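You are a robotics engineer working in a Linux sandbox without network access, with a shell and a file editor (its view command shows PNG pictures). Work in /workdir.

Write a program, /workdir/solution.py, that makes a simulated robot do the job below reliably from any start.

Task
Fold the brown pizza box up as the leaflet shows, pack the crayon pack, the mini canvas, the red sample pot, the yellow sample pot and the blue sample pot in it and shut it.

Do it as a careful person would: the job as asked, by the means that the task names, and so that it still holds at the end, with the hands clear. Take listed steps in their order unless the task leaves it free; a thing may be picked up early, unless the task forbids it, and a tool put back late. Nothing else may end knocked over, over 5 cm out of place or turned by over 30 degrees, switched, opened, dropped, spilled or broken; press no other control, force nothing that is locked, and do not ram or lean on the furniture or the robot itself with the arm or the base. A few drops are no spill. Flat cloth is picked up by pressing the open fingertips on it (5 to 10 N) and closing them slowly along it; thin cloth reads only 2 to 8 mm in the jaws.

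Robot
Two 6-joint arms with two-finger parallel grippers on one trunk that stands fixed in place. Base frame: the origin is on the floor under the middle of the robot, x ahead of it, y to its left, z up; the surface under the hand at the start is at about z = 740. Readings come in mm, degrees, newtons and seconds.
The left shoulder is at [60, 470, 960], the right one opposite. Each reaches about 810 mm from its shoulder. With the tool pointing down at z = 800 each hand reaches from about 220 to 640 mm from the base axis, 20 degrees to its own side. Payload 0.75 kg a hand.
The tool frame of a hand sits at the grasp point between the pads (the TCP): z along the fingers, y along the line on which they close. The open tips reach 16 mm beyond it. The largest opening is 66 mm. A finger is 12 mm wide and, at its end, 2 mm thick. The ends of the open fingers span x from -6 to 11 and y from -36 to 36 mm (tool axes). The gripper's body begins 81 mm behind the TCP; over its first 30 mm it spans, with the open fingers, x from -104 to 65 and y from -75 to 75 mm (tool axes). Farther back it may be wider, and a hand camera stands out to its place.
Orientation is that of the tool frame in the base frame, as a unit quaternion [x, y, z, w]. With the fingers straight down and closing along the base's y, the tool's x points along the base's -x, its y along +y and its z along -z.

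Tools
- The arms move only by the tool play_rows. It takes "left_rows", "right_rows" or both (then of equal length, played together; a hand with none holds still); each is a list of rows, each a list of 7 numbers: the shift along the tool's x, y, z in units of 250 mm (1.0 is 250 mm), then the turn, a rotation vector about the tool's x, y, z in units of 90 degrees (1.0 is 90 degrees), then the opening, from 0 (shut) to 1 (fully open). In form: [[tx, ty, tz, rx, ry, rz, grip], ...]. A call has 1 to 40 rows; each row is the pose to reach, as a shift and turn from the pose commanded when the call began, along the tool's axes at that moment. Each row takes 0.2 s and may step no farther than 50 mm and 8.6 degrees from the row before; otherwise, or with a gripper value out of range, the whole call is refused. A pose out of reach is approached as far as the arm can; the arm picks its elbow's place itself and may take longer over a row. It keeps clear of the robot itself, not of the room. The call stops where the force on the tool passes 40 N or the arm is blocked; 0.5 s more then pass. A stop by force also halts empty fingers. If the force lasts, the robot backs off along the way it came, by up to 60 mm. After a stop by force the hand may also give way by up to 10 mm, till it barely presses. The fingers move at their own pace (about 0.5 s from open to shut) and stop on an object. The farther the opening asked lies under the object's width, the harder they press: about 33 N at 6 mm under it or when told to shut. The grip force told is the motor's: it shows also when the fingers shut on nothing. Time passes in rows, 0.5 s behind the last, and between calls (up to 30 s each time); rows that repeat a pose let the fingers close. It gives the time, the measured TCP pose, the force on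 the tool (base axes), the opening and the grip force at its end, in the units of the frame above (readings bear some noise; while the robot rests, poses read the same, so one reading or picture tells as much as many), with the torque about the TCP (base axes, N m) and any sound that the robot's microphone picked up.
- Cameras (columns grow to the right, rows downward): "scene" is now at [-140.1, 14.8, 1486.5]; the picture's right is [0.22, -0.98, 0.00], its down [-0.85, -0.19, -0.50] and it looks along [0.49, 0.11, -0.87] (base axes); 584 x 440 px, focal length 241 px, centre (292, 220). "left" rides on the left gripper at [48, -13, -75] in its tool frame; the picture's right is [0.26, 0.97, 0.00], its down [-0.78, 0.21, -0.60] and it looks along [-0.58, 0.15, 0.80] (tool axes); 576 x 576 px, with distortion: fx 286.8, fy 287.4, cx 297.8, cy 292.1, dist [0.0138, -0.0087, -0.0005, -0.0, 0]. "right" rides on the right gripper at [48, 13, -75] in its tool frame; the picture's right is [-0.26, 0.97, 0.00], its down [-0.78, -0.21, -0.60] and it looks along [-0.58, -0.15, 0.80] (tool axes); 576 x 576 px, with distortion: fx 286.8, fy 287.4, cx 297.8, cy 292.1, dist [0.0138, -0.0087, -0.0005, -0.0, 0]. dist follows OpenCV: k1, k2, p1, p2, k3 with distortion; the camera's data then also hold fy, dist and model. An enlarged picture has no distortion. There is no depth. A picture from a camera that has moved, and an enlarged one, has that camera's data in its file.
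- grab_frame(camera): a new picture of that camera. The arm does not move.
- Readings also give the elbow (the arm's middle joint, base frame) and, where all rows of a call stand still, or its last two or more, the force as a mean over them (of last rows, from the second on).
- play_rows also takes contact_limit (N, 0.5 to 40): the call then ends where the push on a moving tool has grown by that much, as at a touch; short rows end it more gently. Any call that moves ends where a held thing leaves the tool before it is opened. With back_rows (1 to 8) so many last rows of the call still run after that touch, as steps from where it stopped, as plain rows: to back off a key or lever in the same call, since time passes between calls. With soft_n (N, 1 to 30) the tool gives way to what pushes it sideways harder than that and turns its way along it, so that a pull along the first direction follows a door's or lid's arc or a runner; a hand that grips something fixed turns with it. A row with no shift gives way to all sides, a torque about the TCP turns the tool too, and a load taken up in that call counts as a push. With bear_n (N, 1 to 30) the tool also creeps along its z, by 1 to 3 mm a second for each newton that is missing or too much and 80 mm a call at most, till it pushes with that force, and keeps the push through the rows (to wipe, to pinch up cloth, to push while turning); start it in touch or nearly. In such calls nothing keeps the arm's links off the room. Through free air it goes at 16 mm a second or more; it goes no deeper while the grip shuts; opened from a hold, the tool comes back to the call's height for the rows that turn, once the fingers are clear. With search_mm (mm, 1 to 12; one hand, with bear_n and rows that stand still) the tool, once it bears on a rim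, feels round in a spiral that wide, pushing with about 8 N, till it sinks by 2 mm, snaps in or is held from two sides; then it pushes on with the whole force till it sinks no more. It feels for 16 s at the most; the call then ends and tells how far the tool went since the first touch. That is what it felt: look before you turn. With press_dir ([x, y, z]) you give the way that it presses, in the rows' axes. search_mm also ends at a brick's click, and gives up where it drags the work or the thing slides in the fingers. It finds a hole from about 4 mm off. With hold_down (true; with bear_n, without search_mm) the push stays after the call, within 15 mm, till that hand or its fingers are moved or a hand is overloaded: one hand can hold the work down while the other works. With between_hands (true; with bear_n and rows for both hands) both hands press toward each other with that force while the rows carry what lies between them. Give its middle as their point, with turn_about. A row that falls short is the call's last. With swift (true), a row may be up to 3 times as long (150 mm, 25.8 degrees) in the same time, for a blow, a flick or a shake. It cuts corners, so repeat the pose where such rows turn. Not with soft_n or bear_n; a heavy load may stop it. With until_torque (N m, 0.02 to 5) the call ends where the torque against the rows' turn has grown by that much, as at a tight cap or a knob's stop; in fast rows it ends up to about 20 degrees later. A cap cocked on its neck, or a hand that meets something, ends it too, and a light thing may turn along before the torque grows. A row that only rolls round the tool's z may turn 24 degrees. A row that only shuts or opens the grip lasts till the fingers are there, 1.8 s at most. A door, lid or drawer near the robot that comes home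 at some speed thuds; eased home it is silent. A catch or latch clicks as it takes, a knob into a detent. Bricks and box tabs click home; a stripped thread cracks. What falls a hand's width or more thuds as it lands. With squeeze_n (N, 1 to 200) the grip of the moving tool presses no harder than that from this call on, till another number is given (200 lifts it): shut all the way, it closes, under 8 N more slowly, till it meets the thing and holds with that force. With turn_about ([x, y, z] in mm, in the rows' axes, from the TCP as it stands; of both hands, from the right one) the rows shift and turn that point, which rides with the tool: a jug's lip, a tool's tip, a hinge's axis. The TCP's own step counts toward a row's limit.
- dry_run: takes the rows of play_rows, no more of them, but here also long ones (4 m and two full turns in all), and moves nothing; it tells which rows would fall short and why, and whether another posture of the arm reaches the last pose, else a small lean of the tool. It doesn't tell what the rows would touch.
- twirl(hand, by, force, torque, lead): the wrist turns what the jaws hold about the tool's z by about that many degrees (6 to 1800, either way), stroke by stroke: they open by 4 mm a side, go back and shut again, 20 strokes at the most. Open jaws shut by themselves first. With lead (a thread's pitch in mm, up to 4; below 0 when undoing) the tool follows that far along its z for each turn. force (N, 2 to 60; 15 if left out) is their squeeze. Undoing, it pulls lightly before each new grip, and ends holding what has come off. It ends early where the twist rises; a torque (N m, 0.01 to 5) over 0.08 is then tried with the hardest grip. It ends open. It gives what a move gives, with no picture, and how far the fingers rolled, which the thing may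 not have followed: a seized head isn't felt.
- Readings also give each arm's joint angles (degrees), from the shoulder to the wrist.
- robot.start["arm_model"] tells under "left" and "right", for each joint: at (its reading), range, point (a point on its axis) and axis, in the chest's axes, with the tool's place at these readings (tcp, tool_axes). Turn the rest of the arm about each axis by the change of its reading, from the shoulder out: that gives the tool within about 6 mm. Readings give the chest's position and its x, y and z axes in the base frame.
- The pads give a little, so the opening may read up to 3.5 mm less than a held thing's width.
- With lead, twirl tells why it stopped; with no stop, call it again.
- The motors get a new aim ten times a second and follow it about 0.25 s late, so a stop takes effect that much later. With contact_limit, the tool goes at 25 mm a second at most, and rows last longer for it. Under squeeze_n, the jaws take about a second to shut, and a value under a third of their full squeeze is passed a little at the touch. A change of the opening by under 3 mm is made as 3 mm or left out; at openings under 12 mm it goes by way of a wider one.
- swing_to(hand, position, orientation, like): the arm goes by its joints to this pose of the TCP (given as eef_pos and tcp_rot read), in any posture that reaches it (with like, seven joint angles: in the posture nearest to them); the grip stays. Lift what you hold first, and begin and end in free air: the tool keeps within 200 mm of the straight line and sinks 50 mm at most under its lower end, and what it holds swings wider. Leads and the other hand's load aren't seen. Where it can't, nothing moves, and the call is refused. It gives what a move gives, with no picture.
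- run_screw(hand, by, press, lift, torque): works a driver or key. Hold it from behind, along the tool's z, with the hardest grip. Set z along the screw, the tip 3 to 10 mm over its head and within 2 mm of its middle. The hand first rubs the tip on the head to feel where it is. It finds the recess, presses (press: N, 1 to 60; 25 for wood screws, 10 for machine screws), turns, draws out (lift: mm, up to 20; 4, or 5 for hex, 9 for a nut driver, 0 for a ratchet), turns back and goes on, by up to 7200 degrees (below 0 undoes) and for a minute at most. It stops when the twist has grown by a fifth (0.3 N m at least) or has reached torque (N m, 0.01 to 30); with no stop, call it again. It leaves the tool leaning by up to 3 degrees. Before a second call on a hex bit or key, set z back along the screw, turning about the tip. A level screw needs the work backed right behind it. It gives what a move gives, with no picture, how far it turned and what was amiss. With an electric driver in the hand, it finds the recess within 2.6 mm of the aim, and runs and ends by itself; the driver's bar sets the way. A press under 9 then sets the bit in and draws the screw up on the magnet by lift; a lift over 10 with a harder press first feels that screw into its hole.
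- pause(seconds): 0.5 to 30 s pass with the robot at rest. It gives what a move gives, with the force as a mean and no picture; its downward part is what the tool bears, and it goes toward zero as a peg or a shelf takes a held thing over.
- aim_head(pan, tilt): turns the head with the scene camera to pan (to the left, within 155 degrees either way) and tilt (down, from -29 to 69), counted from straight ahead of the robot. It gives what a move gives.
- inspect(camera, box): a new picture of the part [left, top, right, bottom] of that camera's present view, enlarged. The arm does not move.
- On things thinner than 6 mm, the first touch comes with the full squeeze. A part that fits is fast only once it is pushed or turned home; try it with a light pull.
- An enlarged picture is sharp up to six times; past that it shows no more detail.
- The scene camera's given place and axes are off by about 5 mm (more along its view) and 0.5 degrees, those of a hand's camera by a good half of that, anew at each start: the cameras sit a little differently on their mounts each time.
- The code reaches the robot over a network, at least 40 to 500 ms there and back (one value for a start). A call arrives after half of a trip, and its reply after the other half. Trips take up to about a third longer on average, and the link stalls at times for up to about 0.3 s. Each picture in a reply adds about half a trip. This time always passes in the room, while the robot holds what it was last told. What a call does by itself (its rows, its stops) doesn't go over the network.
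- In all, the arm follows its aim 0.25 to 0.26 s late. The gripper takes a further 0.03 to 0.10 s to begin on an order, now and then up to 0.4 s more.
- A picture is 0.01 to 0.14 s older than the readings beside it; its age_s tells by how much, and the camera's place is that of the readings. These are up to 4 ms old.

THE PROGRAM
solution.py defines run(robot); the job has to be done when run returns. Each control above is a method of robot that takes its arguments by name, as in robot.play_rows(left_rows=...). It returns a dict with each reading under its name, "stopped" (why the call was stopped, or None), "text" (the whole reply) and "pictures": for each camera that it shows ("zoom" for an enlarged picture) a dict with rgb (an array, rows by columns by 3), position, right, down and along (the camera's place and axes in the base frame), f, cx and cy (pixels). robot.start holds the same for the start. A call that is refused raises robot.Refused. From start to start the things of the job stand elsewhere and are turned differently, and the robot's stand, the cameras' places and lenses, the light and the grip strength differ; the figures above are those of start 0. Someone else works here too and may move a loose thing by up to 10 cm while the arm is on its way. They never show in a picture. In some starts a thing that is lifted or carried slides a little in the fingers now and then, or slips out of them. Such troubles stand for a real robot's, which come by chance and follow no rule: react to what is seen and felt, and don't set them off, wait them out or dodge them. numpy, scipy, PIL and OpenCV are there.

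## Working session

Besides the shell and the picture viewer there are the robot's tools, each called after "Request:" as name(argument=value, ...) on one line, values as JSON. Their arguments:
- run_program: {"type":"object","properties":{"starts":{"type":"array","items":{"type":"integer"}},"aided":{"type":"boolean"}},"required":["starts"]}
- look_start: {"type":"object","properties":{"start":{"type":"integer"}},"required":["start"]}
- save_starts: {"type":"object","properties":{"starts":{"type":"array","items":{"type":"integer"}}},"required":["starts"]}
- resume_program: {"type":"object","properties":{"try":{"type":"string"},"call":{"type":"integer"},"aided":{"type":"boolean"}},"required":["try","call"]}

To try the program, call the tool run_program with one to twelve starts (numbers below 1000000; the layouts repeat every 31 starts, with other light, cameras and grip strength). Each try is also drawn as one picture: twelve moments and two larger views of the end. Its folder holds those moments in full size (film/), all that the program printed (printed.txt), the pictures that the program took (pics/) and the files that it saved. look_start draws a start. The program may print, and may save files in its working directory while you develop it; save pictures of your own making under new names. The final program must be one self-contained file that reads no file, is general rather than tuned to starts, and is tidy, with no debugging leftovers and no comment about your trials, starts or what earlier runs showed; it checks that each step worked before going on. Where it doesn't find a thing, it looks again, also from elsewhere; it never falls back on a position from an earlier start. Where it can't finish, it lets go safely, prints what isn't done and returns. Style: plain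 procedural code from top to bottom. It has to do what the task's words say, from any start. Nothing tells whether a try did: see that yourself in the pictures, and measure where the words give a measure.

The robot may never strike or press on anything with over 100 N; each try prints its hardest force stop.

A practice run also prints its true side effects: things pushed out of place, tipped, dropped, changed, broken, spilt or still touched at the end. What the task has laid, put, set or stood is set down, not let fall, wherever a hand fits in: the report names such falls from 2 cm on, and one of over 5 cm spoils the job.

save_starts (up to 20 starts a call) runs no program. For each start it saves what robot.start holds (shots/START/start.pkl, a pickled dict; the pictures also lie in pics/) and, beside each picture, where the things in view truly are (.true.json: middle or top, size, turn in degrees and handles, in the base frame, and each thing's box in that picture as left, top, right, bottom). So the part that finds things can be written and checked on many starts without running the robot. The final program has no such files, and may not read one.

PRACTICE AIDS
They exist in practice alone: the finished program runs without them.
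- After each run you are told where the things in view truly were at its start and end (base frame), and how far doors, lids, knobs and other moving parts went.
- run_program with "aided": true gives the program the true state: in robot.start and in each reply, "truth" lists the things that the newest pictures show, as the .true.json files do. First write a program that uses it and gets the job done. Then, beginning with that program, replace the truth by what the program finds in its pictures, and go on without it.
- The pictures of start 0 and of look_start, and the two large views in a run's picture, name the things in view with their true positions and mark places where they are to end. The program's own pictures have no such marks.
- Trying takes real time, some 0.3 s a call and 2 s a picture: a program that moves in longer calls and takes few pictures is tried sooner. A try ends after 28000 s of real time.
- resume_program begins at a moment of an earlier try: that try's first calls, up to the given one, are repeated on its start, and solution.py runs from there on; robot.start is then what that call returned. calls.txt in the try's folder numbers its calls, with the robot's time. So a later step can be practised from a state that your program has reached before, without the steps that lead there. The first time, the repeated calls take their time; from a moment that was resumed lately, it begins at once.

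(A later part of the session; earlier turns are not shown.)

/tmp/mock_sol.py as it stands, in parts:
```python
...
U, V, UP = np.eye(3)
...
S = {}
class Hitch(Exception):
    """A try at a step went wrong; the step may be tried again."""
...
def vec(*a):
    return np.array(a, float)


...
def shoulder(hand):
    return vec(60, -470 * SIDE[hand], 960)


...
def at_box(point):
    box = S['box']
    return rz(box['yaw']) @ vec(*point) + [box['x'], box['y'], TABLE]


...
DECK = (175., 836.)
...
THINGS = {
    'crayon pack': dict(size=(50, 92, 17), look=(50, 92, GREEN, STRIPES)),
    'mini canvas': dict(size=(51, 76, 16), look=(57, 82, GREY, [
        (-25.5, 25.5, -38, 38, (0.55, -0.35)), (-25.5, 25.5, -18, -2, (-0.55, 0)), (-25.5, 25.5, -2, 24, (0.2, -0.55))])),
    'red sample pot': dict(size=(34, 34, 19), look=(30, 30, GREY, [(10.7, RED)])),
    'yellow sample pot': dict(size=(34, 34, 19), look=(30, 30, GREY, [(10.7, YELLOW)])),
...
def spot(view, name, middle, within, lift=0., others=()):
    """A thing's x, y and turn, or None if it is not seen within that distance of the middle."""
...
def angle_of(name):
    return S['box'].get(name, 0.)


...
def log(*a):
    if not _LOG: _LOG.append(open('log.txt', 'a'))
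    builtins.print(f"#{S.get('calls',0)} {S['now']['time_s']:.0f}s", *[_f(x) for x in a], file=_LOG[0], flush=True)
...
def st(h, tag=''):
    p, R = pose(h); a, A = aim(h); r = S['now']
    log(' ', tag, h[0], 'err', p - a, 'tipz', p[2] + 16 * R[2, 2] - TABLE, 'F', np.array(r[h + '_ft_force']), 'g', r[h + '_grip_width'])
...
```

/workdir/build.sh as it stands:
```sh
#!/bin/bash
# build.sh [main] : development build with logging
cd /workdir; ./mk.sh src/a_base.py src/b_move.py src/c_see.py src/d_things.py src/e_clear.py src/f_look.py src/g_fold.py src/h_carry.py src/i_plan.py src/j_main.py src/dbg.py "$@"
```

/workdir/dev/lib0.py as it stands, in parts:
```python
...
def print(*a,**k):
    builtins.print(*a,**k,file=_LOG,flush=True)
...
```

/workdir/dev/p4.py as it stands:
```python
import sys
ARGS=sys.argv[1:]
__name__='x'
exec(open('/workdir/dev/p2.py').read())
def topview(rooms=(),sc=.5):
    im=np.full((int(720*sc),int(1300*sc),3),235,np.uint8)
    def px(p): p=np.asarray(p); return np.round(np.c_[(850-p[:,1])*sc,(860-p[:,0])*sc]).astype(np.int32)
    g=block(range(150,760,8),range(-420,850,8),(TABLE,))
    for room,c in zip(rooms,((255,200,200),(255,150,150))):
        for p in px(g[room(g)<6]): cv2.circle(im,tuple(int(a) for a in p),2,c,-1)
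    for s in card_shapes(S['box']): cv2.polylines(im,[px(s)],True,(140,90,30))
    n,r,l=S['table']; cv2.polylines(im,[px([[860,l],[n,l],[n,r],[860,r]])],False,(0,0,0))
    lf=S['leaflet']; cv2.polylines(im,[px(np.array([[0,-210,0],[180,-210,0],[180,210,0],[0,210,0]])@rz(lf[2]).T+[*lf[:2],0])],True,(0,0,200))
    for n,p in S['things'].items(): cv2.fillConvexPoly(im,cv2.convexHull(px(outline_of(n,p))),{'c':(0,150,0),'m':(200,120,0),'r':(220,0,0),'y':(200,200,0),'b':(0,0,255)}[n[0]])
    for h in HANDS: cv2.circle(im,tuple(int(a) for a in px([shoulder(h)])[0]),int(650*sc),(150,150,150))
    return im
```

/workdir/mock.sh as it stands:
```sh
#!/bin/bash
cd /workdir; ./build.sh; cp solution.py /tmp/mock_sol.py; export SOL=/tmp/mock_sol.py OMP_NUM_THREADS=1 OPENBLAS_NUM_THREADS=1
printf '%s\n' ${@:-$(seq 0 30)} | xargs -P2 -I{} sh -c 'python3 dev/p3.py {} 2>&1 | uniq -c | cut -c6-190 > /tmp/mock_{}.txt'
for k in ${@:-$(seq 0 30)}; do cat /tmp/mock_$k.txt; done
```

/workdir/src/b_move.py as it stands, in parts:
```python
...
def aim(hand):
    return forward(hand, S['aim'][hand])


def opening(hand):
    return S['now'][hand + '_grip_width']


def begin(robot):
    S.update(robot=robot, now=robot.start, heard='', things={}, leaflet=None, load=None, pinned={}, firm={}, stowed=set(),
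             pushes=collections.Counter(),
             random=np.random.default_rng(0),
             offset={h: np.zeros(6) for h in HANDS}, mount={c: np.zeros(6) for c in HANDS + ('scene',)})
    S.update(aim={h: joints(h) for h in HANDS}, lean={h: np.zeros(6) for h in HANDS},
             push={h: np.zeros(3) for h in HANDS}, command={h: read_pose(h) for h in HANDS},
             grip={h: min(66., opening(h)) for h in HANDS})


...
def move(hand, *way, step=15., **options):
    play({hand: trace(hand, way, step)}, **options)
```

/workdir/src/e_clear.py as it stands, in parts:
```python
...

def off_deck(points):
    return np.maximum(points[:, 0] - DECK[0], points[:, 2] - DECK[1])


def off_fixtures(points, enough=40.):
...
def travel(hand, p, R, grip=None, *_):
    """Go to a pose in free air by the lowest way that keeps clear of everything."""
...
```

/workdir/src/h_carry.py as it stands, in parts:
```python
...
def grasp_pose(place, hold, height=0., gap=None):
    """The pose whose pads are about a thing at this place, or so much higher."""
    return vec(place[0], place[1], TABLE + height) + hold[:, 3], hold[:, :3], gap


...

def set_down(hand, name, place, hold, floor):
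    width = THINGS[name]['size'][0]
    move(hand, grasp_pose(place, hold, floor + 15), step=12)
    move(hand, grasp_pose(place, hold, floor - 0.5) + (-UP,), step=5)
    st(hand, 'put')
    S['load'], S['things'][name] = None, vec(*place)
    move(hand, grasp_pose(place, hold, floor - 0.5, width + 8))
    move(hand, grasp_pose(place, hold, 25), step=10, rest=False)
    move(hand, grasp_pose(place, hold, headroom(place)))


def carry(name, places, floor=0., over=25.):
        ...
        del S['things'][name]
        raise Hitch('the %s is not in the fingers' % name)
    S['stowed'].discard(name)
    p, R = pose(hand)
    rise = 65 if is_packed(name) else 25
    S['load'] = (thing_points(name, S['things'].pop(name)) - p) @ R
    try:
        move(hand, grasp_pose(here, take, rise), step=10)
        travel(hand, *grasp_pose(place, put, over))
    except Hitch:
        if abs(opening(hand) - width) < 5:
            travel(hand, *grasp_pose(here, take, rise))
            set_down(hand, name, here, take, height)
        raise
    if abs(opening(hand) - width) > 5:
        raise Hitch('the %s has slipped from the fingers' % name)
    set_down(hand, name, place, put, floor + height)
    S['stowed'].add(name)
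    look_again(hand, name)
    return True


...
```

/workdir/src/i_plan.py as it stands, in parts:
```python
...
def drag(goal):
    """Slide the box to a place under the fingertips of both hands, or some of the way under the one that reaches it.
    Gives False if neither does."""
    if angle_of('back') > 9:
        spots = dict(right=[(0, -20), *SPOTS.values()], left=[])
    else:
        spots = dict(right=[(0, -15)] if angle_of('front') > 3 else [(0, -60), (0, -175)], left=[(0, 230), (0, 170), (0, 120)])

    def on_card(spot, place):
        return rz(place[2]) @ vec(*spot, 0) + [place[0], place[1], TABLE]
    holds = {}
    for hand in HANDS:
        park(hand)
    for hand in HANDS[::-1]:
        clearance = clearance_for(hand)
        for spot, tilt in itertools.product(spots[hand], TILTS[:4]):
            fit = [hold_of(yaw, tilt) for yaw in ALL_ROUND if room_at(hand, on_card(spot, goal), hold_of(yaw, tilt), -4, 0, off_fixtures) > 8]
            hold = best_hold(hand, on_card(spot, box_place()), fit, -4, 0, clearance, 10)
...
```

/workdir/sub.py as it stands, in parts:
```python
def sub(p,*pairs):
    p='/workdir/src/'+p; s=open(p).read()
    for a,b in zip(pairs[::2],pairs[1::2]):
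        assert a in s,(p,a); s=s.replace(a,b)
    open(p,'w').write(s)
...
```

```bash
cd /workdir && grep -n "DECK" src/*.py | cut -c1-200; sed -n 150,408p src/c_see.py
```

```text
src/c_see.py:98:DECK = (175., 836.)
src/c_see.py:197:    shapes = [block((-100, DECK[0]), (-700, 700), (DECK[1], DECK[1] - 30))]
src/e_clear.py:66:    return np.maximum(points[:, 0] - DECK[0], points[:, 2] - DECK[1])
src/i_plan.py:80:        spare.append(at[:, 0] + (need['hands'][need['hands'][:, 2] < DECK[1] - TABLE + 10] @ Q[0]).min() - DECK[0])
src/i_plan.py:164:        helps = (off_leaflet(card).min() > 8 and on_table(base, -20) and base[:, 0].min() > DECK[0] + 10
    R, t = R @ turn(mount[camera][:3]), t + mount[camera][3:]
    if camera in HANDS:
        p, Q = forward(camera, view['joints'][camera] + offset[camera])
        R, t = Q @ R, p + Q @ t
    view['R'], view['t'] = R, t


def project(view, points):
    local = (points - view['t']) @ view['R']
    return (local / np.maximum(local[..., 2:], 1e-3)) @ view['K'][:2].T


def rays_through(view, pixels):
    return np.c_[pixels, np.ones(len(pixels))] @ np.linalg.inv(view['K']).T @ view['R'].T


def on_level(view, pixels, z):
    """Where the rays through these pixels meet a level plane."""
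    rays = rays_through(view, pixels)
    return view['t'] + rays * (z - view['t'][2]) / np.minimum(rays[:, 2:], -1e-3)


def paint(view, shapes, solid=False, shrink=1):
    """Mask of flat outlines, or of the hulls of point sets."""
    rows, columns = view['light'].shape
    mask = np.zeros((rows // shrink, columns // shrink), np.uint8)
    for shape in shapes:
        depth = (shape - view['t']) @ view['R'][:, 2] - 8
        if depth.min() < 0:
            count = len(shape)
            pairs = [(i, j) for i in range(count) for j in range(count)] if solid else [(i, (i + 1) % count) for i in range(count)]
            kept = []
            for i, j in pairs:
                if depth[i] >= 0:
                    kept.append(shape[i])
                if depth[i] * depth[j] < 0:
                    kept.append(shape[i] + (shape[j] - shape[i]) * depth[i] / (depth[i] - depth[j]))
            if not kept:
                continue
            shape = np.array(kept)
        outline = np.round(((project(view, shape) + 0.5) / shrink - 0.5) * 8).astype(np.int32)
        cv2.fillPoly(mask, [cv2.convexHull(outline) if solid else outline], 1, shift=3)
    return mask


def hidden_in(view):
    """Where the robot's own parts may hide the table."""
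    shapes = [block((-100, DECK[0]), (-700, 700), (DECK[1], DECK[1] - 30))]
    for h in HANDS:
        pieces = arm_shapes(h, view['joints'][h] + S['offset'][h], view['width'][h])
        shapes += pieces[:2] if h == view['camera'] else pieces
    size = 17 if view['camera'] in HANDS else int(view['K'][0, 0] / 130) * 2 + 3
    return cv2.dilate(paint(view, shapes, True), np.ones((size, size), np.uint8))


def sample(image, pixels, outside=None):
    x, y = pixels[..., 0].astype(np.float32), pixels[..., 1].astype(np.float32)
    if outside is None:
        return cv2.remap(image, x, y, cv2.INTER_LINEAR, borderMode=cv2.BORDER_REPLICATE)
    return cv2.remap(image, x, y, cv2.INTER_NEAREST, borderMode=cv2.BORDER_CONSTANT, borderValue=outside)


def rim_in_place(box):
    """The rim points of all panels, with the outward direction and the panel's normal at each."""
    placed = placements(box)
    points = np.concatenate([RIMS[n][0] @ R.T + t for n, (R, t) in placed.items()])
    outward = np.concatenate([RIMS[n][1] @ R.T for n, (R, t) in placed.items()])
    normal = np.concatenate([np.tile(R[:, 2], (len(RIMS[n][0]), 1)) for n, (R, t) in placed.items()])
    return points + 0.3 * outward, outward, normal


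def first_hit(view, box, pixels):
    """Depth and normal of the nearest panel behind each pixel."""
    rays = rays_through(view, pixels)
    depth, normal = np.full(len(rays), np.inf), np.zeros((len(rays), 3))
    for name, (R, t) in placements(box).items():
        eye, way = (view['t'] - t) @ R, rays @ R
        far = -eye[2] / (way[:, 2] + 1e-12)
        flat = eye[:2] + far[:, None] * way[:, :2]
        hit = (far > 0) & (far < depth) & (flat @ BOUNDS[name][:, :2].T < -BOUNDS[name][:, 2]).all(1)
        depth[hit], normal[hit] = far[hit], R[:, 2]
    return depth, normal


def edge_profiles(view, box, reach):
    """For each rim point that should show as an edge, how much of an edge the picture has across it, up to
    reach pixels to either side. Against the table the card is browner; against itself it is shaded differently."""
    points, outward, normal = rim_in_place(box)
    at = project(view, points)
    along = project(view, points + 0.3 * np.cross(normal, outward)) - at
    length = norm(along, axis=1)
    across = along[:, ::-1] * [1, -1] / (length[:, None] + 1e-9)
    across *= np.sign(((project(view, points + 0.3 * outward) - at) * across).sum(1))[:, None]
    shift = normal * CARD / 2 * np.sign(((project(view, points + normal) - at) * across).sum(1))[:, None]
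    at = project(view, points + shift)
    around = at[:, None] + across[:, None] * vec(0, 3, 6, -3)[:, None]
    own_depth = (points - view['t']) @ view['R'][:, 2]
    index = np.flatnonzero((sample(view['hidden'], around, 1) == 0).all(1) & (own_depth > 30))
    depth, behind = first_hit(view, box, around[index].reshape(-1, 2))
    depth, behind = depth.reshape(-1, 4), behind.reshape(-1, 4, 3)
    outline = np.isinf(depth[:, 1:3]).all(1)
    inner = np.isfinite(depth[:, 1:3]).all(1) & (abs((behind[:, 1] * behind[:, 3]).sum(1)) < 0.9)
    shows = (depth[:, 0] > own_depth[index] - 4) & np.isfinite(depth[:, 3]) & (outline | inner)
    index, outline = index[shows], outline[shows]
    steps = np.arange(-reach - 1.5, reach + 1.6, 0.5)
    strength = np.zeros((len(index), len(steps) - 6))
    if len(index):
        line = at[index, None] + across[index, None] * steps[:, None]
        brown, light, hidden = sample(view['brown'], line), sample(view['light'], line), sample(view['hidden'], line, 1)
        browner = (brown[:, :-6] - brown[:, 6:]) * (light[:, 6:] > 0.6 * light[:, :-6]) / 0.07
        shaded = abs(np.log((light[:, :-6] + 5) / (light[:, 6:] + 5))) / 0.2
        strength = np.where(outline[:, None], browner, shaded) * (hidden[:, :-6] + hidden[:, 6:] == 0)
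    return dict(index=index, outline=outline, shift=shift[index], at=at[index], across=across[index],
                span=np.minimum(length[index] * 13, 6), steps=steps[3:-3], strength=strength)


def match_edges(view, box, reach, among=None):
    """Find the card's edges near the expected ones. Gives the rim points' numbers, their shifts to the face that
    makes the edge, the pixels found and the directions searched, scaled by their weight."""
    e = edge_profiles(view, box, reach)
    wanted = np.ones(len(e['index']), bool) if among is None else among[e['index']]
    view['expected'] = (wanted & e['outline']).sum()
    strength = e['strength']
    best, peak = strength.argmax(1), strength.max(1)
    weight = np.clip(strength - 0.6 * peak[:, None], 0, None) * (abs(np.arange(len(e['steps'])) - best[:, None]) < 5)
    found = e['at'] + e['across'] * ((weight * e['steps']).sum(1) / (weight.sum(1) + 1e-9))[:, None]
    good = wanted & (peak > 0.5)
    return e['index'][good], e['shift'][good], found[good], (e['across'] * np.where(e['outline'], 1, 0.4)[:, None])[good]


def misfit(view, points, match):
    index, shift, found, across = match
    return ((project(view, points[index] + shift) - found) * across).sum(1)


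def solve(residuals, x, prior, spread, scale, rounds=3):
    """Robust least squares with a prior. Gives the solution, its covariance and the residuals."""
    x = np.array(x, float)
    for k in range(rounds):
        r = residuals(x)
        if k == 0:
            J = np.array([(residuals(x + step) - r) / 0.01 for step in 0.01 * np.eye(len(x))]).T
        weight = 1 / (1 + (r / scale) ** 2) ** 2 / (2 * scale) ** 2
        information = J.T @ (J * weight[:, None]) + np.diag(1 / spread ** 2)
        x -= np.linalg.solve(information, J.T @ (weight * r) + (x - prior) / spread ** 2)
    return x, np.linalg.inv(information), residuals(x)


GRID = 4.
GRID_X, GRID_Y = np.arange(-150, 1100, GRID), np.arange(-650, 1100, GRID)
POSE = ('x', 'y', 'yaw')


def from_above(view, image, xs, ys, z=TABLE):
    """The picture laid out on a level plane, and where that plane is seen."""
    points = np.stack(np.meshgrid(xs, ys, [z], indexing='ij'), -1)[:, :, 0]
    pixels = project(view, points)
    return sample(image, pixels), sample(view['hidden'], pixels, 1) == 0


def slopes(image):
    return np.dstack(np.gradient(image)).astype(np.float32)


def search_card(view, box, turns, within=2000., blur=1.5):
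    """The box moved and turned to where its silhouette fits the brown edges best."""
    brown, seen = from_above(view, view['brown'], GRID_X, GRID_Y)
    edges = slopes(cv2.GaussianBlur(brown, (0, 0), 0.8))
    strength = norm(edges, axis=2, keepdims=True)
    edges *= np.minimum(strength, 0.025) / (strength + 1e-6) * cv2.erode(seen.astype(np.uint8), np.ones((5, 5), np.uint8))[..., None]
    best = -1, box
    for extra in turns:
        turned = dict(box, yaw=box['yaw'] + extra)
        shadows = [view['t'][:2] + (s - view['t'])[:, :2] * (TABLE - view['t'][2]) / (s - view['t'])[:, 2:] for s in card_shapes(turned)]
        low = np.concatenate(shadows).min(0) - 20
        mask = np.zeros(((np.concatenate(shadows).max(0) + 20 - low) / GRID).astype(int), np.uint8)
        for shadow in shadows:
            cv2.fillPoly(mask, [np.round((shadow - low)[:, ::-1] / GRID * 8).astype(np.int32)], 1, shift=3)
        score = cv2.matchTemplate(edges, slopes(cv2.GaussianBlur(mask.astype(np.float32), (0, 0), blur)), cv2.TM_CCORR)
        dx, dy = GRID_X[:score.shape[0]] - low[0], GRID_Y[:score.shape[1]] - low[1]
        score *= np.hypot(dx[:, None], dy) < within
        i, j = np.unravel_index(score.argmax(), score.shape)
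        if score[i, j] > best[0]:
            best = score[i, j], dict(turned, x=box['x'] + dx[i], y=box['y'] + dy[j])
    return best[1]


def match_freely(view, box, reaches):
    """Match the outline while the camera may be anywhere near its place. Gives the match, or None if it is poor."""
    R, t = view['R'], view['t']
    points = rim_in_place(box)[0]
    middle = vec(box['x'], box['y'], TABLE)

    def residuals(x):
        view['R'], view['t'] = turn(x[:3]) @ R, middle + turn(x[:3]) @ (t - middle) + x[3:]
        return misfit(view, points, match)
    x = np.zeros(6)
    for reach in reaches:
        match = match_edges(view, box, reach)
        if len(match[0]) < 30:
            break
        x, _, r = solve(residuals, x, 0 * x, vec(3, 3, 3, 15, 15, 15), max(0.5, reach / 4))
    view['R'], view['t'] = R, t
    if len(match[0]) < 30 or (abs(r) < 0.8).sum() < max(50, 0.55 * view['expected']):
        return None
    return [part[abs(r) < 1] for part in match]


def grab(camera):
    return view_of(camera, call('grab_frame', camera=camera)['pictures'][camera])


def enlarge(points, margin=25.):
    """An enlarged picture from the scene camera that shows these points."""
    whole = S['whole']
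    locate(whole, S['offset'], S['mount'])
    pixels = project(whole, (np.asarray(points)[:, None] + block((-margin, margin), (-margin, margin), (0,))).reshape(-1, 3))
    size = vec(*whole['light'].shape[::-1])
    span = size * np.clip((np.ptp(pixels, axis=0) / size).max(), 1 / 6, 1)
    low = np.clip((pixels.min(0) + pixels.max(0) - span) / 2, 0, size - span)
    reply = call('inspect', camera='scene', box=[int(round(a)) for a in (*low, *(low + span))])
    return view_of('scene', reply['pictures']['zoom'])


def fit_box(views, box, spreads, reaches, among=None):
    """Fit the box's figures named in spreads. Gives the box, the share of its outline found and how sure the fit is."""
    names = list(spreads)
    prior = vec(*[box.get(n, 0.) for n in names])

    def residuals(x):
        points = rim_in_place(dict(box, **dict(zip(names, x))))[0]
        return np.concatenate([misfit(view, points, match) for view, match in zip(views, matches)])
    x = prior
    for reach in reaches:
        box = dict(box, **dict(zip(names, x)))
        matches = [match_edges(view, box, reach * (1 if view['camera'] == 'scene' else 1.5), among) for view in views]
        x, covariance, r = solve(residuals, x, prior, vec(*spreads.values()), max(0.8, reach / 3))
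    on_outline = np.concatenate([norm(match[3], axis=1) > 0.7 for match in matches])
    share = (on_outline & (abs(r) < 2)).sum() / max(30, sum(view['expected'] for view in views))
    return dict(box, **dict(zip(names, x))), share, np.sqrt(np.diag(covariance))


def agreement(views, box):
    total = 0
    for view in views:
        e = edge_profiles(view, box, 1.5 if view['camera'] == 'scene' else 3)
        total += (e['span'] * (np.clip(e['strength'].max(1), 0, 1) - np.where(e['outline'], 0.55, 0.4))).sum()
    return total


def measure_box(views, box, loose, stray):
    if stray:
        box = search_card(views[0], box, range(-int(4 + stray / 6), int(5 + stray / 6), 2), stray, 0.8)
    place = dict(x=10., y=10., yaw=3.)
    box = fit_box(views, box, place, (8, 5, 3), ~np.isin(OWNER, with_children(loose)))[0]
    for name in loose * min(2, len(loose)):
        box[name] = max(np.arange(0, 125, 2.5), key=lambda angle: agreement(views, dict(box, **{name: angle})))
    bent = {name: 2. for name in PANELS if box.get(name)}
    return fit_box(views, box, dict(place, **bent), (4, 3, 3))
```

```bash
cd /workdir && for f in runs/088_*/log.txt; do awk -v f=$f '/STEP/{s=$4" "$5} /  travel/{print substr(f,10,8), s, $0}' $f; done | awk '{n=$(NF-2); if (n<6) print}' | cut -c1-120 | head -60
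```

```text
start30/ roll  #330 801s   travel left None 0 13 need 0.29 got 7.9
start51/ roll  #276 661s   travel left None 0 13 need 0.25 got 8.0
start90/ pack  #668 1542s   travel left None 0 10 need 1.52 got 4.5
start91/ pack  #562 1462s   travel right None 0 5 need 0.05 got 3.1
start91/ pack  #574 1485s   travel right None 0 5 need 0.64 got 3.6
start91/ pack  #611 1561s   travel right None 0 5 need 0.64 got 3.6
start91/ pack  #622 1580s   travel right None 0 5 need 0.05 got 3.1
start91/ pack  #633 1600s   travel right None 0 5 need 0.05 got 3.1
start91/ pack  #679 1693s   travel right None 0 5 need 0.05 got 3.1
start91/ pack  #691 1714s   travel right None 0 5 need 0.05 got 3.1
start91/ pack  #702 1734s   travel right None 0 5 need 0.05 got 3.1
start91/ pack  #738 1807s   travel right None 0 5 need 0.05 got 3.1
start91/ pack  #750 1829s   travel right None 0 5 need 0.05 got 3.1
start91/ pack  #762 1851s   travel right None 0 5 need 0.05 got 3.1
start91/ pack  #786 1899s   travel right None 0 19 need 4.9 got 7.9
start91/ pack  #797 1922s   travel right None 0 5 need 0.05 got 3.1
start91/ pack  #809 1944s   travel right None 0 5 need 0.05 got 3.1
start91/ pack  #821 1964s   travel right None 0 5 need 0.05 got 3.1
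start91/ pack  #859 2036s   travel right None 0 5 need 0.05 got 3.1
start91/ pack  #871 2056s   travel right None 0 5 need 0.05 got 3.1
start91/ pack  #882 2074s   travel right None 0 5 need 0.5 got 3.5
start91/ pack  #920 2148s   travel right None 0 5 need 0.64 got 3.6
start91/ pack  #932 2168s   travel right None 0 5 need 0.05 got 3.1
start91/ pack  #944 2189s   travel right None 0 5 need 0.05 got 3.1
start91/ pack  #969 2238s   travel right None 0 19 need 4.9 got 7.9
start91/ pack  #981 2263s   travel right None 0 5 need 0.05 got 3.1
```

```bash
cd /workdir && cat > /tmp/e3.py <<'EOF'
exec(open('/workdir/sub.py').read())
sub('b_move.py', "pushes=collections.Counter(),\n             random=", "pushes=collections.Counter(), shy=0., random=",
'''        row = re.search(r'row (\\d+)', why)
''', '''        if 'meet the robot' in reply['text']:
            S['shy'] = min(S['shy'] + 4, 20)
        row = re.search(r'row (\\d+)', why)
''')
sub('e_clear.py', '''def off_deck(points):
    return np.maximum(points[:, 0] - DECK[0], points[:, 2] - DECK[1])
''', '''def off_deck(points):
    """How far points lie from the robot's deck, which is given a wider berth each time that an arm has balked at it."""
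    return np.maximum(points[:, 0] - DECK[0], points[:, 2] - DECK[1]) - S['shy']
''')
sub('i_plan.py', "@ Q[0]).min() - DECK[0])", "@ Q[0]).min() - DECK[0] - S['shy'])",
'''        spots = dict(right=[(0, -15)] if angle_of('front') > 3 else [(0, -60), (0, -175)], left=[(0, 230), (0, 170), (0, 120)])
''', '''        spots = dict(right=[(0, -15)] if angle_of('front') > 3 else [(0, -60), (0, -175)], left=[(0, 230), (0, 170), (0, 120)])
        spots['left'] = sorted([spot for spot in spots['left'] if spot[1] - spots['right'][0][1] >= 180],
                               key=lambda spot: abs(norm(at_box((*spot, 0)) - shoulder('left')) - 520))
''')
sub('h_carry.py', '''def set_down(hand, name, place, hold, floor):
    width = THINGS[name]['size'][0]
    move(hand, grasp_pose(place, hold, floor + 15), step=12)
    move(hand, grasp_pose(place, hold, floor - 0.5) + (-UP,), step=5)
    st(hand, 'put')
    S['load'], S['things'][name] = None, vec(*place)
    move(hand, grasp_pose(place, hold, floor - 0.5, width + 8))
''', '''def lower(hand, place, hold, floor, over):
    travel(hand, *grasp_pose(place, hold, over))
    move(hand, grasp_pose(place, hold, floor + 15), step=12)
    move(hand, grasp_pose(place, hold, floor - 0.5) + (-UP,), step=5)
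    st(hand, 'put')


def release(hand, name, place, hold):
    S['load'], S['things'][name] = None, vec(*place)
    move(hand, aim(hand) + (THINGS[name]['size'][0] + 8,))
''', '''        travel(hand, *grasp_pose(place, put, over))
    except Hitch:
        if abs(opening(hand) - width) < 5:
            travel(hand, *grasp_pose(here, take, rise))
            set_down(hand, name, here, take, height)
        raise
    if abs(opening(hand) - width) > 5:
        raise Hitch('the %s has slipped from the fingers' % name)
    set_down(hand, name, place, put, floor + height)
''', '''        lower(hand, place, put, floor + height, over)
    except Hitch:
        if abs(opening(hand) - width) < 5:
            lower(hand, here, take, height, rise)
            release(hand, name, here, take)
        raise
    if abs(opening(hand) - width) > 5:
        raise Hitch('the %s has slipped from the fingers' % name)
    release(hand, name, place, put)
''')
EOF
python3 /tmp/e3.py; sed -n '/^def lower/,/^def on_table/p' src/h_carry.py; grep -n "S.update\|begin(" dev/p4.py dev/t2.py
```

```text
def lower(hand, place, hold, floor, over):
    travel(hand, *grasp_pose(place, hold, over))
    move(hand, grasp_pose(place, hold, floor + 15), step=12)
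    move(hand, grasp_pose(place, hold, floor - 0.5) + (-UP,), step=5)
    st(hand, 'put')


def release(hand, name, place, hold):
    S['load'], S['things'][name] = None, vec(*place)
    move(hand, aim(hand) + (THINGS[name]['size'][0] + 8,))
    move(hand, grasp_pose(place, hold, 25), step=10, rest=False)
    move(hand, grasp_pose(place, hold, headroom(place)))


def carry(name, places, floor=0., over=25.):
    """Take a thing and set it down at the first of the places that can be served. Gives False if none can."""
    width = THINGS[name]['size'][0]
    for hand in HANDS:
        lift_off(hand)
    for _ in range(4):
        plan = plan_carry(name, S['things'][name], places)
        if plan is None:
            return False
        hand, take, put, place = plan
        before = S['things'][name]
        park(HANDS[hand == 'left'])
        travel(hand, *grasp_pose(before, take, headroom(before), 66))
        if look_again(hand, name) < 8:
            break
        if name not in S['things']:
            return True
    else:
        raise Hitch('the %s is not where it is looked for' % name)
    here = S['things'][name]
    take = rz(here[2] - before[2]) @ take
    move(hand, grasp_pose(here, take, 25, width + 13))
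    steer(hand, grasp_pose(here, take, 0, width + 13) + (np.zeros(3),), 4)
    height = pose(hand)[0][2] - grasp_pose(here, take)[0][2]
    if height < 5:
        move(hand, grasp_pose(here, take, 0, 0), squeeze_n=12)
    log('take', name, hand, 'height', height, 'width', opening(hand), 'tilt', np.degrees(np.arccos(-take[2, 2])), 'off', norm((take[:, 3] + take[:, :3] @ vec(3, 0, 11))[:2]), 'to', place)
    if abs(opening(hand) - width) > 5:
        del S['things'][name]
        raise Hitch('the %s is not in the fingers' % name)
    S['stowed'].discard(name)
    p, R = pose(hand)
    rise = 65 if is_packed(name) else 25
    S['load'] = (thing_points(name, S['things'].pop(name)) - p) @ R
    try:
        move(hand, grasp_pose(here, take, rise), step=10)
        lower(hand, place, put, floor + height, over)
    except Hitch:
        if abs(opening(hand) - width) < 5:
            lower(hand, here, take, height, rise)
            release(hand, name, here, take)
        raise
    if abs(opening(hand) - width) > 5:
        raise Hitch('the %s has slipped from the fingers' % name)
    release(hand, name, place, put)
    S['stowed'].add(name)
    look_again(hand, name)
    return True


def on_table(points, margin):
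dev/t2.py:11:    st0=pickle.load(open(f'/workdir/shots/{k}/start.pkl','rb')); begin(Fake(st0))
dev/t2.py:20:    if state: S.update(d['S'])
```

```bash
cd /workdir && cat > /tmp/q3.py <<'EOF'
import re,glob,numpy as np
E=[]
for f in sorted(glob.glob('/workdir/runs/08[4-8]_*/log.txt')):
    L=open(f).read().split('\n')
    for i,l in enumerate(L):
        m=re.search(r' take (.*) (left|right) height (\S+) width (\S+) .* to \[(.*)\]',l)
        if not m: continue
        to=np.array(m.group(5).split(),float); put=None; sp=None
        for k in L[i+1:i+8]:
            p=re.search(r'put \w err \[(.*?)\] tipz (\S+) F \[(.*?)\] g (\S+)',k)
            if p and not put: put=p
            s=re.search(r'spot (left|right) '+m.group(1)+r' (\S+) \[(.*?)\] (\S+)',k)
            if s and put and sp is None: sp=s
            if 'HITCH' in k and not put: print(f,l,k); break
        if put and sp:
            d=np.array(sp.group(3).split(),float)-to[:2]; a=0 if 'pot' in m.group(1) else (float(sp.group(4))-to[2]+90)%180-90
            E.append((np.hypot(*d),abs(a),float(put.group(1).split()[2]),float(put.group(4))-float(m.group(4)),f[14:25],l[:50]))
A=np.array([e[:4] for e in E]); print(len(A)); print(np.percentile(A,[0,5,50,95,99,100],axis=0).round(1))
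for e in sorted(E,key=lambda e:-e[0])[:8]: print(e)
for e in sorted(E,key=lambda e:-e[2])[:5]: print(e)
EOF
python3 /tmp/q3.py
```

```text
/workdir/runs/084_start22/log.txt #624 1158s take yellow sample pot right height 5.0 width 46.4 tilt 24.0 to [598.0 -140.0 -58.5] #624 1158s HITCH far side the yellow sample pot is not in the fingers
/workdir/runs/085_start31/log.txt #498 1123s take red sample pot right height 6.0 width 47.1 tilt 24.0 to [433.1 -98.2 81.9] #498 1123s HITCH pack the red sample pot is not in the fingers
/workdir/runs/086_start77/log.txt #470 1040s take crayon pack right height 1.66 width 0.0 tilt 24.0 to [363.8 -78.0 89.7] #470 1040s HITCH pack the crayon pack is not in the fingers
446
[[ 0.   0.  -1.4 -0.4]
 [ 0.6  0.  -0.2  0. ]
 [ 1.5  0.   1.2  0. ]
 [ 4.   0.9  3.9  0. ]
 [ 5.6  1.2  5.5  0. ]
 [ 9.   1.5  9.5  0. ]]
(np.float64(9.009439494219361), 0, 3.3, 0.0, '084_start0/', '#1194 2481s take blue sample pot right height 1.66')
(np.float64(8.829496021857668), 0, 4.1, 0.0, '084_start0/', '#1236 2562s take blue sample pot right height 1.86')
(np.float64(8.143709228600928), 0, 2.7, 0.0, '084_start0/', '#1038 2179s take blue sample pot right height 2.4 ')
(np.float64(7.400000000000006), 0, 2.6, 0.0, '084_start0/', '#1024 2152s take blue sample pot right height 2.5 ')
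(np.float64(5.656854249492381), 0, -1.4, 0.0, '086_start78', '#533 1383s take red sample pot right height 1.44 w')
(np.float64(5.578530272392541), 0, 1.2, 0.0, '084_start0/', '#910 1933s take blue sample pot right height 1.95 ')
(np.float64(5.547071299343473), 0, 2.0, 0.0, '084_start0/', '#723 1573s take blue sample pot right height 0.73 ')
(np.float64(5.437830449729032), 0, 3.0, 0.0, '084_start0/', '#1080 2260s take blue sample pot right height 3.1 ')
(np.float64(3.394112549695416), np.float64(0.7999999999999972), 9.5, 0.0, '087_start77', '#468 1015s take crayon pack right height -0.31 wid')
(np.float64(2.1095023109729127), np.float64(0.09999999999999432), 7.4, 0.0, '087_start68', '#495 1114s take crayon pack right height 0.79 widt')
(np.float64(2.418677324489579), np.float64(0.6000000000000227), 7.0, 0.0, '087_start87', '#54 130s take crayon pack right height 0.65 width ')
(np.float64(3.2802438933713405), 0, 5.6, -0.20000000000000284, '088_start27', '#441 1054s take red sample pot right height 2.5 wi')
(np.float64(2.080865204668498), np.float64(1.0), 5.5, 0.0, '086_start65', '#106 242s take mini canvas right height -0.76 widt')
```

```bash
cd /workdir && time ./mock.sh 3 5 11 28 29 7 20 21 2>&1 | tail -20; cat mk.sh
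```

```text
 1 3 cpu 37 min 19.1 drags 2 takes 7 pushes 1 [] {}
 1 5 cpu 32 min 19.5 drags 2 takes 8 pushes 1 [] {}
 1 11 cpu 37 min 19.9 drags 3 takes 8 pushes 1 [] {}
 1 28 cpu 51 min 23.6 drags 7 takes 11 pushes 0 [] {}
 1 29 cpu 37 min 19.4 drags 4 takes 6 pushes 1 [] {}
 1 7 cpu 28 min 19.0 drags 2 takes 7 pushes 0 [] {}
 1 20 cpu 30 min 18.0 drags 2 takes 6 pushes 0 [] {}
 1 21 cpu 29 min 18.9 drags 2 takes 8 pushes 0 [] {}
#!/bin/bash
cd /workdir; cat "$@" > solution.py; python3 -c "import ast;ast.parse(open('/workdir/solution.py').read())"
real	2m33.441s
user	4m51.186s
sys	0m1.990s
```

Request:
run_program(starts=[91,36,122,96,99,100,103,105,107,110,111,118], aided=true)

```text
start 91: the program ran to its end; ended at 1698 s after 652 calls; force stops 0; side effects: none; picture: runs/089_start91/film.png
truly, at the start (base frame, mm): brown pizza box middle [360.0, 97.0, 741.0], turned 10.0 degrees; crayon pack middle [325.0, -194.0, 748.0], turned -25.0 degrees; brown pizza box inside top [360.0, 98.0, 742.0], turned 10.0 degrees; mini canvas middle [221.0, -218.0, 748.0], turned 12.0 degrees; red sample pot middle [438.0, -147.0, 749.0], turned -39.0 degrees; yellow sample pot middle [532.0, -188.0, 749.0], turned -93.0 degrees; blue sample pot middle [503.0, -130.0, 749.0], turned -21.0 degrees; brown pizza box left side middle [245.0, 76.0, 741.0], turned to 0.0 degrees (shut 90.0, open 0.0); brown pizza box left front ear middle [267.0, -44.0, 741.0], turned to -0.0 degrees (shut 90.0, open 0.0); brown pizza box front wall middle [382.0, -22.0, 741.0], turned to -0.0 degrees (shut 90.0, open 0.0); brown pizza box wall top middle [387.0, -50.0, 741.0], turned to -0.0 degrees (shut 90.0, open 0.0); brown pizza box inner wall middle [392.0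, -77.0, 741.0], turned to -0.0 degrees (shut 90.0, open 0.0); brown pizza box left back ear middle [224.0, 194.0, 741.0], turned to 0.0 degrees (shut 90.0, open 0.0); brown pizza box back wall middle [338.0, 216.0, 741.0], turned to -0.0 degrees (shut 90.0, open 0.0); brown pizza box right side middle [475.0, 118.0, 741.0], turned to 0.0 degrees (shut 90.0, open 0.0); brown pizza box right front ear middle [497.0, -2.0, 741.0], turned to -0.0 degrees (shut 90.0, open 0.0)
truly, at the end (base frame, mm): brown pizza box wall top middle [348.0, -139.0, 793.0], turned to 90.9 degrees (shut 90.0, open 0.0); brown pizza box front wall middle [348.0, -141.0, 767.0], turned to 89.5 degrees (shut 90.0, open 0.0); brown pizza box inner wall middle [349.0, -136.0, 767.0], turned to 88.3 degrees (shut 90.0, open 0.0); brown pizza box lid flap middle [349.0, -133.0, 765.0], turned to 87.2 degrees (shut 90.0, open 0.0)
truly, parts that move: brown pizza box left side turns from 90 (shut) to 0 (open) degrees: 0 at the start, 0 to 149.4 on the way, 89.5 at the end; brown pizza box left front ear turns from 90 (shut) to 0 (open) degrees: -0 at the start, -27.7 to 155.3 on the way, 89.6 at the end; brown pizza box front wall turns from 90 (shut) to 0 (open) degrees: -0 at the start, -0 to 91.8 on the way, 89.5 at the end; brown pizza box wall top turns from 90 (shut) to 0 (open) degrees: -0 at the start, -0 to 102.3 on the way, 90.9 at the end; brown pizza box inner wall turns from 90 (shut) to 0 (open) degrees: -0 at the start, -0 to 106.7 on the way, 88.3 at the end; brown pizza box left back ear turns from 90 (shut) to 0 (open) degrees: 0 at the start, -27.7 to 154.4 on the way, 90.9 at the end; brown pizza box back wall turns from 90 (shut) to 0 (open) degrees: -0 at the start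, -0.2 to 90.5 on the way, 89.1 at the end; brown pizza box right side turns from 90 (shut) to 0 (open) degrees: 0 at the start, 0 to 148.1 on the way, 89.4 at the end

start 36: the program ran to its end; ended at 1256 s after 564 calls; force stops 0; side effects: none; picture: runs/089_start36/film.png
truly, at the start (base frame, mm): brown pizza box middle [304.0, 65.0, 741.0], turned 5.0 degrees; crayon pack middle [632.0, -126.0, 748.0], turned -135.0 degrees; brown pizza box inside top [304.0, 66.0, 742.0], turned 5.0 degrees; mini canvas middle [334.0, -164.0, 749.0], turned 35.0 degrees; red sample pot middle [471.0, -211.0, 749.0], turned -159.0 degrees; yellow sample pot middle [509.0, -146.0, 749.0], turned 15.0 degrees; blue sample pot middle [569.0, -238.0, 749.0], turned -107.0 degrees; brown pizza box right side middle [420.0, 76.0, 741.0], turned to 0.0 degrees (shut 90.0, open 0.0); brown pizza box back wall middle [292.0, 185.0, 741.0], turned to -0.0 degrees (shut 90.0, open 0.0); brown pizza box front wall middle [315.0, -55.0, 741.0], turned to -0.0 degrees (shut 90.0, open 0.0); brown pizza box right back ear middle [409.0, 196.0, 741.0], turned to 0.0 degrees (shut 90.0, open 0.0); brown pizza box right front ear middle [431.0, -45.0, 741.0], turned to -0.0 degrees (shut 90.0, open 0.0); brown pizza box wall top middle [318.0, -83.0, 741.0], turned to -0.0 degrees (shut 90.0, open 0.0); brown pizza box inner wall middle [320.0, -111.0, 741.0], turned to -0.0 degrees (shut 90.0, open 0.0); brown pizza box left back ear middle [176.0, 173.0, 741.0], turned to 0.0 degrees (shut 90.0, open 0.0); box leaflet middle [620.0, 171.0, 873.0], turned -94.0 degrees
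truly, at the end (base frame, mm): brown pizza box middle [370.0, -51.0, 741.0], turned -4.0 degrees; brown pizza box wall top middle [364.0, -143.0, 793.0], turned to 89.6 degrees (shut 90.0, open 0.0); brown pizza box left front ear middle [302.0, -139.0, 767.0], turned to 89.6 degrees (shut 90.0, open 0.0); brown pizza box front wall middle [363.0, -145.0, 767.0], turned to 89.5 degrees (shut 90.0, open 0.0); brown pizza box inner wall middle [364.0, -140.0, 767.0], turned to 89.6 degrees (shut 90.0, open 0.0); brown pizza box lid flap middle [364.0, -137.0, 765.0], turned to 85.8 degrees (shut 90.0, open 0.0)
truly, parts that move: brown pizza box right side turns from 90 (shut) to 0 (open) degrees: 0 at the start, 0 to 148.3 on the way, 89.5 at the end; brown pizza box back wall turns from 90 (shut) to 0 (open) degrees: -0 at the start, -0.2 to 90.5 on the way, 87.8 at the end; brown pizza box front wall turns from 90 (shut) to 0 (open) degrees: -0 at the start, -0 to 91.1 on the way, 89.5 at the end; brown pizza box right back ear turns from 90 (shut) to 0 (open) degrees: 0 at the start, -24.9 to 154.7 on the way, 89.5 at the end; brown pizza box right front ear turns from 90 (shut) to 0 (open) degrees: -0 at the start, -25 to 154.6 on the way, 89.6 at the end; brown pizza box wall top turns from 90 (shut) to 0 (open) degrees: -0 at the start, -0 to 102.5 on the way, 89.6 at the end; brown pizza box inner wall turns from 90 (shut) to 0 (open) degrees: -0 at the start, -0 to 105.9 on the way, 89.6 at the end; brown pizza box left back ear turns from 90 (shut) to 0 (open) degrees: 0 at the start, -26.8 to 154.8 on the way, 90.1 at the end

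start 122: the program ran to its end; ended at 1495 s after 647 calls; force stops 0; side effects: none; picture: runs/089_start122/film.png
truly, at the start (base frame, mm): brown pizza box middle [360.0, 97.0, 741.0], turned 10.0 degrees; crayon pack middle [325.0, -194.0, 748.0], turned -25.0 degrees; brown pizza box inside top [360.0, 98.0, 742.0], turned 10.0 degrees; mini canvas middle [221.0, -218.0, 748.0], turned 12.0 degrees; red sample pot middle [438.0, -147.0, 749.0], turned -39.0 degrees; yellow sample pot middle [532.0, -188.0, 749.0], turned -93.0 degrees; blue sample pot middle [503.0, -130.0, 749.0], turned -21.0 degrees; brown pizza box front wall middle [382.0, -22.0, 741.0], turned to -0.0 degrees (shut 90.0, open 0.0); brown pizza box left side middle [245.0, 76.0, 741.0], turned to 0.0 degrees (shut 90.0, open 0.0); brown pizza box wall top middle [387.0, -50.0, 741.0], turned to -0.0 degrees (shut 90.0, open 0.0); brown pizza box left front ear middle [267.0, -44.0, 741.0], turned to -0.0 degrees (shut 90.0, open 0.0); brown pizza box right side middle [475.0, 118.0, 741.0], turned to 0.0 degrees (shut 90.0, open 0.0); brown pizza box inner wall middle [392.0, -77.0, 741.0], turned to -0.0 degrees (shut 90.0, open 0.0); brown pizza box right front ear middle [497.0, -2.0, 741.0], turned to -0.0 degrees (shut 90.0, open 0.0); brown pizza box back wall middle [338.0, 216.0, 741.0], turned to -0.0 degrees (shut 90.0, open 0.0); brown pizza box left back ear middle [224.0, 194.0, 741.0], turned to 0.0 degrees (shut 90.0, open 0.0)
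truly, at the end (base frame, mm): brown pizza box middle [362.0, -43.0, 741.0], turned -5.0 degrees; brown pizza box wall top middle [353.0, -135.0, 793.0], turned to 89.9 degrees (shut 90.0, open 0.0); brown pizza box front wall middle [353.0, -138.0, 767.0], turned to 89.5 degrees (shut 90.0, open 0.0); brown pizza box left front ear middle [292.0, -129.0, 767.0], turned to 89.6 degrees (shut 90.0, open 0.0); brown pizza box inner wall middle [354.0, -132.0, 767.0], turned to 89.3 degrees (shut 90.0, open 0.0); brown pizza box lid flap middle [354.0, -130.0, 765.0], turned to 87.6 degrees (shut 90.0, open 0.0)
truly, parts that move: brown pizza box front wall turns from 90 (shut) to 0 (open) degrees: -0 at the start, -0 to 91.6 on the way, 89.5 at the end; brown pizza box left side turns from 90 (shut) to 0 (open) degrees: 0 at the start, 0 to 147.8 on the way, 89.2 at the end; brown pizza box wall top turns from 90 (shut) to 0 (open) degrees: -0 at the start, -0 to 102.4 on the way, 89.9 at the end; brown pizza box left front ear turns from 90 (shut) to 0 (open) degrees: -0 at the start, -24.1 to 156.1 on the way, 89.6 at the end; brown pizza box right side turns from 90 (shut) to 0 (open) degrees: 0 at the start, 0 to 147.6 on the way, 89.2 at the end; brown pizza box inner wall turns from 90 (shut) to 0 (open) degrees: -0 at the start, -0 to 105.1 on the way, 89.3 at the end; brown pizza box right front ear turns from 90 (shut) to 0 (open) degrees: -0 at the start, -22.9 to 154.7 on the way, 89.6 at the end; brown pizza box back wall turns from 90 (shut) to 0 (open) degrees: -0 at the start, -0.2 to 90.5 on the way, 89.4 at the end

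start 96: the program ran to its end; ended at 1251 s after 570 calls; force stops 0; side effects: none; picture: runs/089_start96/film.png
truly, at the start (base frame, mm): brown pizza box middle [381.0, 171.0, 741.0], turned 9.0 degrees; crayon pack middle [404.0, -132.0, 748.0], turned -93.0 degrees; brown pizza box inside top [381.0, 172.0, 742.0], turned 9.0 degrees; mini canvas middle [262.0, -110.0, 748.0], turned 91.0 degrees; red sample pot middle [404.0, -192.0, 749.0], turned -1.0 degrees; yellow sample pot middle [517.0, -152.0, 749.0], turned -113.0 degrees; blue sample pot middle [529.0, -8.0, 749.0], turned -5.0 degrees; brown pizza box left front ear middle [286.0, 32.0, 741.0], turned to -0.0 degrees (shut 90.0, open 0.0); brown pizza box left side middle [265.0, 152.0, 741.0], turned to 0.0 degrees (shut 90.0, open 0.0); brown pizza box front wall middle [401.0, 52.0, 741.0], turned to -0.0 degrees (shut 90.0, open 0.0); brown pizza box wall top middle [405.0, 24.0, 741.0], turned to -0.0 degrees (shut 90.0, open 0.0); brown pizza box inner wall middle [410.0, -3.0, 741.0], turned to -0.0 degrees (shut 90.0, open 0.0); brown pizza box left back ear middle [246.0, 271.0, 741.0], turned to 0.0 degrees (shut 90.0, open 0.0); brown pizza box back wall middle [361.0, 290.0, 741.0], turned to -0.0 degrees (shut 90.0, open 0.0); brown pizza box right front ear middle [516.0, 70.0, 741.0], turned to -0.0 degrees (shut 90.0, open 0.0); brown pizza box right side middle [497.0, 190.0, 741.0], turned to 0.0 degrees (shut 90.0, open 0.0)
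truly, at the end (base frame, mm): brown pizza box middle [368.0, -44.0, 741.0], turned -4.0 degrees; brown pizza box wall top middle [360.0, -137.0, 793.0], turned to 89.8 degrees (shut 90.0, open 0.0); brown pizza box front wall middle [360.0, -139.0, 767.0], turned to 89.5 degrees (shut 90.0, open 0.0); brown pizza box inner wall middle [361.0, -134.0, 767.0], turned to 89.5 degrees (shut 90.0, open 0.0); brown pizza box lid flap middle [361.0, -130.0, 765.0], turned to 86.3 degrees (shut 90.0, open 0.0)
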